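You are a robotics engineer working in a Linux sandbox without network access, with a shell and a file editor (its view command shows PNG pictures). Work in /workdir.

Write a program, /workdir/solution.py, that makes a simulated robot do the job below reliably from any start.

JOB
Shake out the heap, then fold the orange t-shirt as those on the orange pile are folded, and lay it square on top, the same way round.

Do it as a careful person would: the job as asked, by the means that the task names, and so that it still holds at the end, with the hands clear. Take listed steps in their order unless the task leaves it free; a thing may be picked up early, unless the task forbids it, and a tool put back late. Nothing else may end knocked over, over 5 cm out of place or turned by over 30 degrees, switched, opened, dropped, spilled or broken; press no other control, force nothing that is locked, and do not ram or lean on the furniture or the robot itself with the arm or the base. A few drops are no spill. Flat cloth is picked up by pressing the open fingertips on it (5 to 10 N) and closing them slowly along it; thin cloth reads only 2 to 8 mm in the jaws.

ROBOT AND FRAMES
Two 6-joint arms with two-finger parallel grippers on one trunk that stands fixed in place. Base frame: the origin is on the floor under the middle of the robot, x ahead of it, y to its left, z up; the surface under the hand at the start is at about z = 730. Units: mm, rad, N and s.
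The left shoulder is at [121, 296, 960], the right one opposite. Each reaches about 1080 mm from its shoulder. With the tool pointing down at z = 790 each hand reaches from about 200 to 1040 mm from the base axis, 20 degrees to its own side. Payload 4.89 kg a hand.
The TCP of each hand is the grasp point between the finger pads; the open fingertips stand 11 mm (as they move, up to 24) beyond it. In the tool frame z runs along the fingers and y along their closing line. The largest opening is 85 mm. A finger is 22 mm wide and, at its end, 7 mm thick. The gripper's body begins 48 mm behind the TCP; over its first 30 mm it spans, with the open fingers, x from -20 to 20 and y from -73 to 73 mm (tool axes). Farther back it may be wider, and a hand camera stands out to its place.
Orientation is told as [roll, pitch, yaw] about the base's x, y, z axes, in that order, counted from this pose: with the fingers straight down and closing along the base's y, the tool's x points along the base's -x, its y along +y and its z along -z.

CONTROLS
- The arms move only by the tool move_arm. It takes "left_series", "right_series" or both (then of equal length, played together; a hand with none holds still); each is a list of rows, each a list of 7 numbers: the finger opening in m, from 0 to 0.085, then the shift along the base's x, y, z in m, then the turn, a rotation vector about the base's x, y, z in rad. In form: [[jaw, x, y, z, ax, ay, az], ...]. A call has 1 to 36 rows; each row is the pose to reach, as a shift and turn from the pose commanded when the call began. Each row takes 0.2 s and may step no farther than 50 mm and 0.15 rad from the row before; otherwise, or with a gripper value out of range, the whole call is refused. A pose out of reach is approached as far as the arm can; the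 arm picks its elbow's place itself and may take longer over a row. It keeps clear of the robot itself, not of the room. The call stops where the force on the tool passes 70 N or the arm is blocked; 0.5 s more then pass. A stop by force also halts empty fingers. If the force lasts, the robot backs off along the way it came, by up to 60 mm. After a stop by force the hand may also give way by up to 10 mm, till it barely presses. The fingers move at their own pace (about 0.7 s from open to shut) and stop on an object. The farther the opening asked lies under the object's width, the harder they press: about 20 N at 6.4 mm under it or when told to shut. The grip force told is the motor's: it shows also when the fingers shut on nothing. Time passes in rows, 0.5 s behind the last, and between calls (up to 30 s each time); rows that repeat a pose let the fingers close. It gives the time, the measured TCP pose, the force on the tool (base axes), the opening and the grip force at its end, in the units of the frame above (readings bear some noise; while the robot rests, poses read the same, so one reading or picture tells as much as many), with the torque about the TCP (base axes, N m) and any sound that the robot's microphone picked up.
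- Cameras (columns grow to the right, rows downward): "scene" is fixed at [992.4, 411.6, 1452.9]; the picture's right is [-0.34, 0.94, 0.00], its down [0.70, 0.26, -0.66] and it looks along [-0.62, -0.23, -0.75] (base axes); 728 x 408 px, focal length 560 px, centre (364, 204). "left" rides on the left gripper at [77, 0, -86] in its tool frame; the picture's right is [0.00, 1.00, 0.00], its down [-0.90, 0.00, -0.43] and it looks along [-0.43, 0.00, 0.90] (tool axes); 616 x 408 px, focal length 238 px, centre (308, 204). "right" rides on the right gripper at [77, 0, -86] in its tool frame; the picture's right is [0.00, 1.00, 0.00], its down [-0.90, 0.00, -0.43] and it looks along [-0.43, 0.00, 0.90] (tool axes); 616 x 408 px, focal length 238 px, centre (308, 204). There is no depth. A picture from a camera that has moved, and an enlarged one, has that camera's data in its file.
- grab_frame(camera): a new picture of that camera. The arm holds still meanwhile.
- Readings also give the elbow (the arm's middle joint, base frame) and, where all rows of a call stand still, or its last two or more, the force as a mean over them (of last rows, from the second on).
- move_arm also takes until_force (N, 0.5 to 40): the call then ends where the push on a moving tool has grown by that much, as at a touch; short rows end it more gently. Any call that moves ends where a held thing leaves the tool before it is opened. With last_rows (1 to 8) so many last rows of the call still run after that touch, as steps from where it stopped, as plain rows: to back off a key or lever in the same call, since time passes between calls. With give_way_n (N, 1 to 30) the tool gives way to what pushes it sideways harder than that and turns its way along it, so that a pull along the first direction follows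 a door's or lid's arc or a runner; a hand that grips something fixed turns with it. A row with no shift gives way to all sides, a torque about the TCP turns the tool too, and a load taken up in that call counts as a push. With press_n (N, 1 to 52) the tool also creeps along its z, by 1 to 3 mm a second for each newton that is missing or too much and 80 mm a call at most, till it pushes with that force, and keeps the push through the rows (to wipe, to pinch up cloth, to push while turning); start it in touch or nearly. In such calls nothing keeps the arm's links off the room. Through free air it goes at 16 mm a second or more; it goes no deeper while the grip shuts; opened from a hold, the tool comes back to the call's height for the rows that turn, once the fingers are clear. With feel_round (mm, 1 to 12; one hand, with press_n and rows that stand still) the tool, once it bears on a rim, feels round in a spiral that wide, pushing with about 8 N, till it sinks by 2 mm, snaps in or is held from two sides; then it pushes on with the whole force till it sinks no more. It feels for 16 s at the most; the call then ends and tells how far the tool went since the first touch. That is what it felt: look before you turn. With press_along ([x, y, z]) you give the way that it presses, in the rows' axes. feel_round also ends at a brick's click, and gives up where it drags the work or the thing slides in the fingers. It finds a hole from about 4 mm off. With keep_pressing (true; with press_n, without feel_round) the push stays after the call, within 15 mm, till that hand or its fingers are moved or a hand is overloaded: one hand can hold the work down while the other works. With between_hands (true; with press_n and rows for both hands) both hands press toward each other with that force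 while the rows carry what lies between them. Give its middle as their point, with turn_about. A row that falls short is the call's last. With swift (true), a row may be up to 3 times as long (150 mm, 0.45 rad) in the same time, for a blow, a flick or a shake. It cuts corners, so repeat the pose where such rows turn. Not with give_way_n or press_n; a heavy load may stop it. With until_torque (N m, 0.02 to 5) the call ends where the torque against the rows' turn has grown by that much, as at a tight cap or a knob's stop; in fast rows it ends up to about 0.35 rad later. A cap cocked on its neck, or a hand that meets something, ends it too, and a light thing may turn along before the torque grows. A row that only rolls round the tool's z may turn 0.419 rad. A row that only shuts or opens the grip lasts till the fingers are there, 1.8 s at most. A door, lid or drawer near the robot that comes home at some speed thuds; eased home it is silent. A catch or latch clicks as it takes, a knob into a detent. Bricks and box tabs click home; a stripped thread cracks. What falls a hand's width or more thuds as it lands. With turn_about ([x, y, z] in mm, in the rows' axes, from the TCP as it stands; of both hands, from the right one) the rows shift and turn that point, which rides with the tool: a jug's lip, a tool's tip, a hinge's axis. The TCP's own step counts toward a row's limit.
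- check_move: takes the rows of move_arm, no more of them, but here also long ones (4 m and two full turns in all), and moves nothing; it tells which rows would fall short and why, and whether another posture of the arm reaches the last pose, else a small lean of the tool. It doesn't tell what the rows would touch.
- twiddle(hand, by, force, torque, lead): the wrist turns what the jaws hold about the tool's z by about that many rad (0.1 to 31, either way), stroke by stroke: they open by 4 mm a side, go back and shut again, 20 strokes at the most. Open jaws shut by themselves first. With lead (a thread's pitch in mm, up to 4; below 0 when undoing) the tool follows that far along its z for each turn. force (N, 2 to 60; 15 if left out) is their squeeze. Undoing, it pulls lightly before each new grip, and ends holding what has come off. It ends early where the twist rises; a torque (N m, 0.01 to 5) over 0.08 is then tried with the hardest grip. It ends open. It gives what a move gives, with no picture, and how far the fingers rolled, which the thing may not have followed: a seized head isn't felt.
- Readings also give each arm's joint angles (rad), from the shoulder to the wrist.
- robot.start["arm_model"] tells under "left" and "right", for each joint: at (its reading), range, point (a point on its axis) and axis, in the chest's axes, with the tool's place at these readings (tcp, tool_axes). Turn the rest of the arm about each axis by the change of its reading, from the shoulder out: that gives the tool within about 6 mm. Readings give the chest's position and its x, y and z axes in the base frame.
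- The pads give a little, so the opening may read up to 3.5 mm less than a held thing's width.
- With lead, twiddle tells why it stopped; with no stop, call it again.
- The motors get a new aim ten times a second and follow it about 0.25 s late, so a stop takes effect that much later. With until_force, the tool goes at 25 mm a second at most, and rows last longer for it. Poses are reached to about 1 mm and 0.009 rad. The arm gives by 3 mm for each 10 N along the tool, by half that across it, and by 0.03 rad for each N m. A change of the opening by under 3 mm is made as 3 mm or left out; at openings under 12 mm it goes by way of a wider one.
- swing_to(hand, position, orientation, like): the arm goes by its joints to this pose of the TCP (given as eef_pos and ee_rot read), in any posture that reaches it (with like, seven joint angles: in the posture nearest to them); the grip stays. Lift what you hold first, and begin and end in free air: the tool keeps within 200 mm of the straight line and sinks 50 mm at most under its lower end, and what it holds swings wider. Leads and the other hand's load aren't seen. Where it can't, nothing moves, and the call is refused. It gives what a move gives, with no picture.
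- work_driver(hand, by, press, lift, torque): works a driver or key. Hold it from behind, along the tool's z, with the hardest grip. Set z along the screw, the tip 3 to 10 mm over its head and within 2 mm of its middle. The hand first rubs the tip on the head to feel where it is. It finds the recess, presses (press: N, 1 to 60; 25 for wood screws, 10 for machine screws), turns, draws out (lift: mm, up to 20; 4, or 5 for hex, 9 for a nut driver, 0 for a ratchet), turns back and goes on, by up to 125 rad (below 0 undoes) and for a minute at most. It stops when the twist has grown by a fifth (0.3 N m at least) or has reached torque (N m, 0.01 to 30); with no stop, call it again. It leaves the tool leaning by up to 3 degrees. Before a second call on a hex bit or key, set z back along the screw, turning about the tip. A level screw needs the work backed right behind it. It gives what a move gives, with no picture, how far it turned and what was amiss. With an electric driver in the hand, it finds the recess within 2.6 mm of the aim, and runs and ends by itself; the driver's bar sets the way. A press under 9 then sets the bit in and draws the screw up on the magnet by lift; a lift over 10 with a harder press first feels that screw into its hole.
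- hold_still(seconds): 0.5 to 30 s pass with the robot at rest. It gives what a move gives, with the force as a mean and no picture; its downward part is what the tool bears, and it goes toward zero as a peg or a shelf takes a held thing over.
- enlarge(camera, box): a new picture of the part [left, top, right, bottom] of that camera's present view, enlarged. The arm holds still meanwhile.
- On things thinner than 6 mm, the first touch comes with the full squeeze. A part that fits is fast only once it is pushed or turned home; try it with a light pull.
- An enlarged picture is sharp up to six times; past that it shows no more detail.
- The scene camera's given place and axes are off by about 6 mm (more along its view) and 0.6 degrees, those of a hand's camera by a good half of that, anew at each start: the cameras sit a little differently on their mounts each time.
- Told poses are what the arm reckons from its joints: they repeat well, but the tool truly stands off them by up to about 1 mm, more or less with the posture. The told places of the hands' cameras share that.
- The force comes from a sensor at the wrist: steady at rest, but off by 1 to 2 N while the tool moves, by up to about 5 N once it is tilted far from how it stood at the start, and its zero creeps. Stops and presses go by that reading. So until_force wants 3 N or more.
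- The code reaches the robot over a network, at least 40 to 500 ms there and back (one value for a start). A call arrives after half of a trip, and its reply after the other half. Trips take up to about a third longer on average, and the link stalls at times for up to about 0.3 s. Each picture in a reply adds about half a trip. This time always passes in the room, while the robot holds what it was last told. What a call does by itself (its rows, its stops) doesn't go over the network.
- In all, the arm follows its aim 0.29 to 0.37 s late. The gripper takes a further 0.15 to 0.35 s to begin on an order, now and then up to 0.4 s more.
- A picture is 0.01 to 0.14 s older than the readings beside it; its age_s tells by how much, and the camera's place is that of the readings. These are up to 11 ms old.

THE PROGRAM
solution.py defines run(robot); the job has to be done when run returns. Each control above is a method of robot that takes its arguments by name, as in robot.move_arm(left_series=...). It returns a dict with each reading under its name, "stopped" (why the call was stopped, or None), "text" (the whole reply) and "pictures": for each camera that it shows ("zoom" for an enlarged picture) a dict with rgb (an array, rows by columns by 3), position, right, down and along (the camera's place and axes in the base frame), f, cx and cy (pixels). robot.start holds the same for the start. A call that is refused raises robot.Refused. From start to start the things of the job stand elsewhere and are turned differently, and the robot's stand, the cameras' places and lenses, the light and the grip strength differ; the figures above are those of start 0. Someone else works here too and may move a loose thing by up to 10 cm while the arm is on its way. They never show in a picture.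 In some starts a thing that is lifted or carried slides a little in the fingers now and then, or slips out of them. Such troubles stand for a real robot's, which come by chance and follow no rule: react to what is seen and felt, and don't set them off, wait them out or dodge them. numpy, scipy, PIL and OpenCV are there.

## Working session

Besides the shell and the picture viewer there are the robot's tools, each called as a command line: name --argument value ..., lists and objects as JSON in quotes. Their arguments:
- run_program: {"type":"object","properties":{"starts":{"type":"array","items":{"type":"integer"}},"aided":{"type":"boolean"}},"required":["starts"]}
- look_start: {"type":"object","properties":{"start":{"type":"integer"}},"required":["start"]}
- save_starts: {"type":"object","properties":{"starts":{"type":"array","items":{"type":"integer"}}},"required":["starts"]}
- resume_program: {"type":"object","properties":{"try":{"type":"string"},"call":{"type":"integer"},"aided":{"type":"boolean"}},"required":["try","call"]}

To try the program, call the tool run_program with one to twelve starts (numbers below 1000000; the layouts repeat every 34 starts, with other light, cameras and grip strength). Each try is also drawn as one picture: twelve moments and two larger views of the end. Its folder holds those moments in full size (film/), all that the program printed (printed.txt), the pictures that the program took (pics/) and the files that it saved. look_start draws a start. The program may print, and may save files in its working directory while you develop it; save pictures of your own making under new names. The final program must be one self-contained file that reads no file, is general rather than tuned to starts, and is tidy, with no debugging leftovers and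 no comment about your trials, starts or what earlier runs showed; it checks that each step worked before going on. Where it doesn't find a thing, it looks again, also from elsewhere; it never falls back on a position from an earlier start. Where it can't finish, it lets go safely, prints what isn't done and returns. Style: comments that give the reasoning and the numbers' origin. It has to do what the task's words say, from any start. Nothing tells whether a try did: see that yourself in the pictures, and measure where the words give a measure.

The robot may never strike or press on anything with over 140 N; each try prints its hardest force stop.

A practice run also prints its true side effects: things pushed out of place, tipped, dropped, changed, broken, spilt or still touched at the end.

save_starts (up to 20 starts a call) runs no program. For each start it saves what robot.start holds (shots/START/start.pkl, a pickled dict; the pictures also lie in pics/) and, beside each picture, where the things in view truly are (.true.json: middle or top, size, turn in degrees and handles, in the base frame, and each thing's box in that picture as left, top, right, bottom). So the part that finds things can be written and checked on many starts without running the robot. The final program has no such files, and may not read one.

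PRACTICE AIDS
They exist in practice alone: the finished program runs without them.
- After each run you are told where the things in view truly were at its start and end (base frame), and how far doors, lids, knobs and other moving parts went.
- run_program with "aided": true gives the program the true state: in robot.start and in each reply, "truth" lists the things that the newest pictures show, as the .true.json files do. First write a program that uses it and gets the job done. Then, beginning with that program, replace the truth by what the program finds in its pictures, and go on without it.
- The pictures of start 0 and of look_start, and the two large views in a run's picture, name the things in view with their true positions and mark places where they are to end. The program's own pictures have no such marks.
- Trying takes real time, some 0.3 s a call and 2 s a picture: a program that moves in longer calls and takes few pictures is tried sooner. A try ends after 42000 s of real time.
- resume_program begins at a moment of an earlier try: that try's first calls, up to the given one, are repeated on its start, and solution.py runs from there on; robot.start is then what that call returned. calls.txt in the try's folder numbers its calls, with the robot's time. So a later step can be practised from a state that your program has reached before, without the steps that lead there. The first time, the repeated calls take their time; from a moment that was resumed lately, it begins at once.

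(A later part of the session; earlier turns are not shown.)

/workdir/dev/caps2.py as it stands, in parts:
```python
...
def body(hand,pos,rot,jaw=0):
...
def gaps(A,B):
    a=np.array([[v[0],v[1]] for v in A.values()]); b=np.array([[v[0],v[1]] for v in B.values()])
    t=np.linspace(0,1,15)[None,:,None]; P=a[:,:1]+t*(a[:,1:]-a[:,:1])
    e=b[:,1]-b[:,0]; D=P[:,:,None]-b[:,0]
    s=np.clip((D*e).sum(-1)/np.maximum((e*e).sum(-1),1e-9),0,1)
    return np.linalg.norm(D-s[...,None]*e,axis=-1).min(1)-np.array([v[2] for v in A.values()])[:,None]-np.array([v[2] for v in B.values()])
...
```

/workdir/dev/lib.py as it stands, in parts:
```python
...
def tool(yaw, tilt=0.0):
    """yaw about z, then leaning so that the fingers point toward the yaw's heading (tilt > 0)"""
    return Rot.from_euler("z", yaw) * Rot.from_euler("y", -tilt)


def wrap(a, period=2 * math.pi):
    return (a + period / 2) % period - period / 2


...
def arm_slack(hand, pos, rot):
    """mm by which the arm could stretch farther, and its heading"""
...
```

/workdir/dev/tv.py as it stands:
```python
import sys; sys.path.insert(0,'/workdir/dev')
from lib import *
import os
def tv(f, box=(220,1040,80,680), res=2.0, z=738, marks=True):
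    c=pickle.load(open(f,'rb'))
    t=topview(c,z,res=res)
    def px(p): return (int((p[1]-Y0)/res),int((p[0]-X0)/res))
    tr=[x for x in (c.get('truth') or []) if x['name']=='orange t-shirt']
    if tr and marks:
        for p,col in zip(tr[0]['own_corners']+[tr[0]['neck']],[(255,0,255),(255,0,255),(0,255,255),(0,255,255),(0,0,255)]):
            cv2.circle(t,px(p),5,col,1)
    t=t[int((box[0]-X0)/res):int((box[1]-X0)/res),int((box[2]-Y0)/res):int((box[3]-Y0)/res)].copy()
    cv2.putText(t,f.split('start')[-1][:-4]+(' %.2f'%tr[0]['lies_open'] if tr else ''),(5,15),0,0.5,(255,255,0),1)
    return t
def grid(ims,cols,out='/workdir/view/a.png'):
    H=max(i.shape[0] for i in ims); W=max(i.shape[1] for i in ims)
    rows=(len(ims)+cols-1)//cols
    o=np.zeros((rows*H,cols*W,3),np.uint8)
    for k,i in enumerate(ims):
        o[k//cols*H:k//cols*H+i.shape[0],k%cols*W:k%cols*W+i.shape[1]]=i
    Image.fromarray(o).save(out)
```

```bash
cd /workdir; cat > dev/feas.py <<'E'
import sys; sys.path.insert(0,'/workdir/dev')
from caps2 import *
names=list(body('left',[500,400,800],tool(0)))
need=np.full((12,12),12.0)
for i,n in enumerate(names):
    for j,m in enumerate(names):
        if 'elbow' in (n,m): need[i,j]=80 if n==m else 48
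        elif {n,m}&{'upper','sh','base','w1','fore'}: need[i,j]=40
def own(h,p,r):
    B=body(h,p,r); G=gaps(B,B)
    return min(G[:3,5:8].min()-45,G[:3,8:].min()-45,arm_slack(h,p,r)[0]-15),B
def cands(h,p,close,tmax=0.8):
    out=[]
    for fl in (0,math.pi):
        yaw=wrap(close-math.pi/2+fl)
        for t in np.arange(-tmax,tmax+.01,0.1):
            r=tool(yaw,t); q=np.array(p,float)-r.apply([0,0,-1.])*24
            if abs(wrap(yaw-arm_slack(h,q,r)[1]))>2.8: continue
            m,B=own(h,q,r)
            if m>0: out.append((yaw,t,B))
    return out
def pair(pl,pr,cl,cr):
    best=None
    L,R=cands('left',pl,cl),cands('right',pr,cr)
    for c,a,b in sorted([(a[1]**2+b[1]**2,a,b) for a in L for b in R],key=lambda x:x[0]):
        G=gaps(a[2],b[2])-need
        if G.min()>0: return 'L yaw %.1f tilt %.1f  R yaw %.1f tilt %.1f  margin %d'%(a[0],a[1],b[0],b[1],G.min())
        if best is None or G.min()>best[0]: best=(G.min(),np.unravel_index(G.argmin(),G.shape))
    return 'NO %d %d %s'%(len(L),len(R),best and (round(best[0]),names[best[1][0]],names[best[1][1]]))
if __name__=='__main__':
  X,Y=0,math.pi/2
  for e in (40,140,205):
    print('e',e)
    y=e+165
    print(' crease collar near',pair([360,y,730],[770,y,730],Y,Y))
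    print(' crease collar far ',pair([760,y,730],[350,y,730],Y,Y))
    for xc in (520,570):
      for yy,z in ((e+35,730),(e+35,950),(e+225,750)):
        print(' half',xc,yy,z,'Lnear',pair([xc-62,yy,z],[xc+62,yy,z],Y,Y),'| Lfar',pair([xc+62,yy,z],[xc-62,yy,z],Y,Y))
        print('    closing x     ','Lnear',pair([xc-62,yy,z],[xc+62,yy,z],X,X),'| Lfar',pair([xc+62,yy,z],[xc-62,yy,z],X,X))
    print(' near side',pair([335,e+330,730],[420,e+35,730],X,X),'| far side',pair([755,e+330,730],[670,e+35,730],X,X))
    print(' lay start B',pair([290,e+435,1080],[290,e+30,1080],X,X),'| A',pair([800,e+435,1080],[800,e+30,1080],X,X))
    print(' X plan crease',pair([730,e+270,730],[330,e+270,730],Y,Y),pair([330,e+270,730],[730,e+270,730],Y,Y))
E
python dev/feas.py
```

```text
e 40
 crease collar near L yaw 0.0 tilt -0.0  R yaw 0.0 tilt 0.2  margin 130
 crease collar far  L yaw 0.0 tilt -0.0  R yaw 0.0 tilt -0.0  margin 42
 half 520 75 730 Lnear L yaw 0.0 tilt 0.1  R yaw -3.1 tilt 0.2  margin 5 | Lfar L yaw 0.0 tilt -0.2  R yaw 0.0 tilt 0.2  margin 17
    closing x      Lnear L yaw -1.6 tilt 0.1  R yaw 1.6 tilt 0.2  margin 9 | Lfar L yaw -1.6 tilt 0.2  R yaw 1.6 tilt 0.2  margin 14
 half 520 75 950 Lnear L yaw 0.0 tilt 0.1  R yaw -3.1 tilt 0.2  margin 5 | Lfar L yaw 0.0 tilt -0.2  R yaw 0.0 tilt 0.2  margin 17
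    closing x      Lnear L yaw -1.6 tilt 0.1  R yaw 1.6 tilt 0.2  margin 9 | Lfar L yaw -1.6 tilt 0.2  R yaw 1.6 tilt 0.2  margin 14
 half 520 265 750 Lnear L yaw 0.0 tilt 0.1  R yaw -3.1 tilt 0.1  margin 2 | Lfar L yaw 0.0 tilt -0.2  R yaw 0.0 tilt 0.2  margin 7
    closing x      Lnear L yaw -1.6 tilt 0.1  R yaw 1.6 tilt 0.1  margin 5 | Lfar L yaw -1.6 tilt 0.2  R yaw 1.6 tilt 0.3  margin 6
 half 570 75 730 Lnear L yaw 0.0 tilt 0.1  R yaw -3.1 tilt 0.2  margin 2 | Lfar L yaw 0.0 tilt -0.2  R yaw 0.0 tilt 0.2  margin 15
    closing x      Lnear L yaw -1.6 tilt 0.1  R yaw 1.6 tilt 0.2  margin 9 | Lfar L yaw -1.6 tilt 0.2  R yaw 1.6 tilt 0.2  margin 14
 half 570 75 950 Lnear L yaw 0.0 tilt 0.1  R yaw -3.1 tilt 0.2  margin 2 | Lfar L yaw 0.0 tilt -0.2  R yaw 0.0 tilt 0.2  margin 15
    closing x      Lnear L yaw -1.6 tilt 0.1  R yaw 1.6 tilt 0.2  margin 9 | Lfar L yaw -1.6 tilt 0.2  R yaw 1.6 tilt 0.2  margin 14
 half 570 265 750 Lnear L yaw 0.0 tilt 0.2  R yaw 0.0 tilt -0.0  margin 0 | Lfar L yaw 0.0 tilt -0.2  R yaw 0.0 tilt 0.2  margin 7
    closing x      Lnear L yaw -1.6 tilt 0.1  R yaw 1.6 tilt 0.1  margin 5 | Lfar L yaw -1.6 tilt 0.2  R yaw 1.6 tilt 0.3  margin 7
 near side L yaw 1.6 tilt 0.2  R yaw -1.6 tilt -0.0  margin 96 | far side L yaw -1.6 tilt -0.0  R yaw -1.6 tilt -0.0  margin 162
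 lay start B L yaw -1.6 tilt -0.0  R yaw -1.6 tilt -0.0  margin 137 | A L yaw -1.6 tilt -0.0  R yaw 1.6 tilt 0.5  margin 339
 X plan crease L yaw 0.0 tilt -0.0  R yaw 0.0 tilt -0.0  margin 17 L yaw 0.0 tilt -0.0  R yaw 0.0 tilt 0.6  margin 84
e 140
 crease collar near NO 10 0 None
 crease collar far  L yaw 0.0 tilt -0.0  R yaw 0.0 tilt -0.0  margin 22
 half 520 175 730 Lnear L yaw 0.0 tilt 0.1  R yaw -3.1 tilt 0.2  margin 14 | Lfar L yaw 0.0 tilt -0.2  R yaw 0.0 tilt 0.2  margin 10
    closing x      Lnear L yaw -1.6 tilt 0.1  R yaw 1.6 tilt 0.1  margin 3 | Lfar L yaw -1.6 tilt 0.1  R yaw 1.6 tilt 0.3  margin 3
 half 520 175 950 Lnear L yaw 0.0 tilt 0.1  R yaw -3.1 tilt 0.2  margin 14 | Lfar L yaw 0.0 tilt -0.2  R yaw 0.0 tilt 0.2  margin 10
    closing x      Lnear L yaw -1.6 tilt 0.1  R yaw 1.6 tilt 0.1  margin 3 | Lfar L yaw -1.6 tilt 0.1  R yaw 1.6 tilt 0.3  margin 3
 half 520 365 750 Lnear L yaw 0.0 tilt 0.5  R yaw 0.0 tilt 0.3  margin 9 | Lfar L yaw 0.0 tilt -0.2  R yaw 0.0 tilt 0.2  margin 4
    closing x      Lnear L yaw -1.6 tilt -0.0  R yaw 1.6 tilt 0.2  margin 5 | Lfar L yaw -1.6 tilt 0.3  R yaw 1.6 tilt 0.3  margin 8
 half 570 175 730 Lnear L yaw 0.0 tilt 0.1  R yaw -3.1 tilt 0.2  margin 11 | Lfar L yaw 0.0 tilt -0.2  R yaw 0.0 tilt 0.2  margin 9
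    closing x      Lnear L yaw -1.6 tilt 0.1  R yaw 1.6 tilt 0.1  margin 0 | Lfar L yaw -1.6 tilt 0.1  R yaw 1.6 tilt 0.3  margin 2
 half 570 175 950 Lnear L yaw 0.0 tilt 0.1  R yaw -3.1 tilt 0.2  margin 11 | Lfar L yaw 0.0 tilt -0.2  R yaw 0.0 tilt 0.2  margin 9
    closing x      Lnear L yaw -1.6 tilt 0.1  R yaw 1.6 tilt 0.1  margin 0 | Lfar L yaw -1.6 tilt 0.1  R yaw 1.6 tilt 0.3  margin 2
 half 570 365 750 Lnear NO 16 8 (-3, 'w3', 'w1') | Lfar L yaw 0.0 tilt -0.2  R yaw 0.0 tilt 0.2  margin 4
    closing x      Lnear L yaw -1.6 tilt -0.0  R yaw 1.6 tilt 0.3  margin 9 | Lfar L yaw -1.6 tilt 0.3  R yaw 1.6 tilt 0.3  margin 11
 near side L yaw -1.6 tilt 0.1  R yaw -1.6 tilt -0.0  margin 135 | far side L yaw -1.6 tilt -0.0  R yaw -1.6 tilt -0.0  margin 150
 lay start B L yaw -1.6 tilt -0.0  R yaw -1.6 tilt -0.0  margin 22 | A L yaw -1.6 tilt -0.0  R yaw 1.6 tilt 0.7  margin 358
 X plan crease L yaw 0.0 tilt -0.0  R yaw -3.1 tilt 0.1  margin 8 NO 11 0 None
e 205
 crease collar near NO 9 0 None
 crease collar far  L yaw 0.0 tilt -0.0  R yaw 0.0 tilt -0.0  margin 3
 half 520 240 730 Lnear L yaw 0.0 tilt 0.2  R yaw 0.0 tilt -0.0  margin 0 | Lfar L yaw 0.0 tilt -0.2  R yaw 0.0 tilt 0.2  margin 7
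    closing x      Lnear L yaw -1.6 tilt 0.1  R yaw 1.6 tilt 0.1  margin 5 | Lfar L yaw -1.6 tilt 0.2  R yaw 1.6 tilt 0.3  margin 11
 half 520 240 950 Lnear L yaw 0.0 tilt 0.2  R yaw 0.0 tilt -0.0  margin 0 | Lfar L yaw 0.0 tilt -0.2  R yaw 0.0 tilt 0.2  margin 7
    closing x      Lnear L yaw -1.6 tilt 0.1  R yaw 1.6 tilt 0.1  margin 5 | Lfar L yaw -1.6 tilt 0.2  R yaw 1.6 tilt 0.3  margin 11
 half 520 430 750 Lnear NO 19 0 None | Lfar L yaw 0.0 tilt -0.2  R yaw 0.0 tilt 0.3  margin 19
    closing x      Lnear L yaw -1.6 tilt -0.0  R yaw 1.6 tilt 0.5  margin 20 | Lfar L yaw -1.6 tilt 0.2  R yaw 1.6 tilt 0.4  margin 2
 half 570 240 730 Lnear L yaw 0.0 tilt 0.1  R yaw -3.1 tilt 0.2  margin 17 | Lfar L yaw 0.0 tilt -0.2  R yaw 0.0 tilt 0.2  margin 7
    closing x      Lnear L yaw -1.6 tilt 0.1  R yaw 1.6 tilt 0.1  margin 5 | Lfar L yaw -1.6 tilt 0.2  R yaw 1.6 tilt 0.3  margin 11
 half 570 240 950 Lnear L yaw 0.0 tilt 0.4  R yaw 0.0 tilt 0.1  margin 13 | Lfar L yaw 0.0 tilt -0.2  R yaw 0.0 tilt 0.2  margin 7
    closing x      Lnear L yaw -1.6 tilt 0.1  R yaw 1.6 tilt 0.1  margin 5 | Lfar L yaw -1.6 tilt 0.2  R yaw 1.6 tilt 0.3  margin 11
 half 570 430 750 Lnear NO 23 0 None | Lfar L yaw 0.0 tilt -0.0  R yaw 0.0 tilt 0.5  margin 20
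    closing x      Lnear L yaw -1.6 tilt -0.0  R yaw 1.6 tilt 0.7  margin 34 | Lfar L yaw -1.6 tilt 0.3  R yaw 1.6 tilt 0.3  margin 1
 near side L yaw -1.6 tilt -0.0  R yaw -1.6 tilt -0.0  margin 98 | far side L yaw -1.6 tilt -0.0  R yaw -1.6 tilt -0.0  margin 141
 lay start B L yaw 1.6 tilt 0.2  R yaw -1.6 tilt -0.0  margin 7 | A NO 26 0 None
 X plan crease NO 21 10 (-29, 'upper', 'w2') NO 16 0 None
```

```bash
cd /workdir; for s in 3 9 0; do grep "^snap.*lay" runs/009_start$s/log.txt | cut -c1-200; tail -3 runs/009_start$s/calls.txt; done; sed -n 28,36p runs/009_start3/calls.txt
python -c "
import sys; sys.path.insert(0,'dev')
from tv import *
ims=[tv('runs/009_start%s.pkl'%n,box=(230,820,90,660),res=1.0) for n in ('0/lay5z','3/lay3z','0/lay6z')]
for t in ims:
    for k in range(0,590,50):
        cv2.line(t,(0,k),(8,k),(255,255,255)); cv2.line(t,(k,580),(k,590),(255,255,255))
grid(ims,3)
"
```

```text
snap 2 left lay0 real 1.1 [([[590.0, 410.0, 732.0], [647.0, 421.0, 731.0], [694.0, 321.0, 731.0], [608.0, 494.0, 731.0]], [750.0, 395.0, 732.0], 0.2)]
snap 8 left lay1 real 1.3 [([[431.0, 182.0, 732.0], [498.0, 354.0, 737.0], [719.0, 461.0, 731.0], [406.0, 188.0, 740.0]], [531.0, 383.0, 732.0], 0.37)]
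snap 18 left lay2 real 1.6 [([[641.0, 182.0, 737.0], [603.0, 498.0, 738.0], [366.0, 533.0, 731.0], [327.0, 76.0, 750.0]], [417.0, 298.0, 731.0], 0.73)]
snap 28 left lay3 real 1.5 [([[784.0, 205.0, 734.0], [783.0, 512.0, 741.0], [472.0, 527.0, 731.0], [462.0, 214.0, 731.0]], [366.0, 361.0, 732.0], 0.92)]
snap 38 left lay4 real 1.5 [([[350.0, 226.0, 735.0], [358.0, 519.0, 746.0], [636.0, 591.0, 735.0], [643.0, 207.0, 750.0]], [715.0, 360.0, 732.0], 0.85)]
73 158.2 s move_arm
74 160.7 s move_arm
75 166.3 s move_arm
snap 2 left lay0 real 1.3 [([[590.0, 410.0, 732.0], [647.0, 421.0, 731.0], [694.0, 321.0, 731.0], [608.0, 494.0, 731.0]], [750.0, 395.0, 732.0], 0.2)]
snap 8 left lay1 real 1.4 [([[407.0, 198.0, 732.0], [479.0, 351.0, 739.0], [736.0, 454.0, 731.0], [363.0, 235.0, 736.0]], [555.0, 353.0, 731.0], 0.36)]
snap 18 left lay2 real 2.2 [([[637.0, 199.0, 739.0], [612.0, 513.0, 737.0], [379.0, 555.0, 731.0], [335.0, 84.0, 732.0]], [435.0, 314.0, 732.0], 0.72)]
snap 28 left lay3 real 2.2 [([[791.0, 210.0, 739.0], [785.0, 527.0, 739.0], [468.0, 538.0, 731.0], [473.0, 224.0, 731.0]], [368.0, 364.0, 732.0], 0.91)]
snap 38 left lay4 real 1.8 [([[584.0, 550.0, 736.0], [344.0, 570.0, 750.0], [659.0, 664.0, 746.0], [789.0, 393.0, 736.0]], [736.0, 631.0, 732.0], 0.53)]
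snap 44 left lay5 real 1.7 [([[467.0, 361.0, 750.0], [707.0, 506.0, 740.0], [511.0, 254.0, 731.0], [320.0, 254.0, 731.0]], [475.0, 152.0, 731.0], 0.54)]
snap 54 left lay6 real 1.7 [([[475.0, 369.0, 735.0], [343.0, 574.0, 739.0], [650.0, 423.0, 740.0], [290.0, 107.0, 739.0]], [539.0, 188.0, 732.0], 0.72)]
53 153.5 s move_arm
54 153.8 s grab_frame
55 154.0 s enlarge
snap 2 left lay0 real 1.2 [([[647.0, 300.0, 731.0], [641.0, 355.0, 732.0], [646.0, 460.0, 731.0], [715.0, 317.0, 733.0]], [649.0, 377.0, 782.0], 0.18)]
snap 8 left lay1 real 1.4 [([[496.0, 153.0, 732.0], [548.0, 262.0, 733.0], [718.0, 502.0, 731.0], [345.0, 271.0, 740.0]], [511.0, 462.0, 732.0], 0.47)]
snap 18 left lay2 real 2.8 [([[405.0, -3.0, 742.0], [559.0, 254.0, 732.0], [338.0, 507.0, 734.0], [523.0, 128.0, 731.0]], [461.0, 374.0, 734.0], 0.52)]
snap 28 left lay3 real 2.1 [([[540.0, 108.0, 732.0], [402.0, 199.0, 753.0], [348.0, 533.0, 737.0], [350.0, 70.0, 736.0]], [403.0, 320.0, 745.0], 0.37)]
snap 34 left lay4 real 1.4 [([[529.0, 243.0, 740.0], [477.0, 213.0, 732.0], [406.0, 158.0, 745.0], [712.0, 508.0, 735.0]], [508.0, 375.0, 732.0], 0.32)]
snap 44 left lay5 real 1.4 [([[666.0, 463.0, 734.0], [656.0, 146.0, 735.0], [336.0, 67.0, 741.0], [341.0, 543.0, 741.0]], [255.0, 316.0, 732.0], 0.93)]
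snap 54 left lay6 real 1.4 [([[341.0, 526.0, 743.0], [320.0, 249.0, 744.0], [627.0, 98.0, 739.0], [670.0, 572.0, 741.0]], [738.0, 330.0, 732.0], 0.94)]
53 152.1 s move_arm
54 152.3 s grab_frame
55 152.5 s enlarge
28 67.5 s grab_frame
29 67.6 s enlarge
30 70.7 s move_arm
31 74.6 s move_arm
32 77.4 s move_arm
33 80.1 s move_arm
34 83.5 s move_arm
35 83.5 s grab_frame
36 88.3 s move_arm
```

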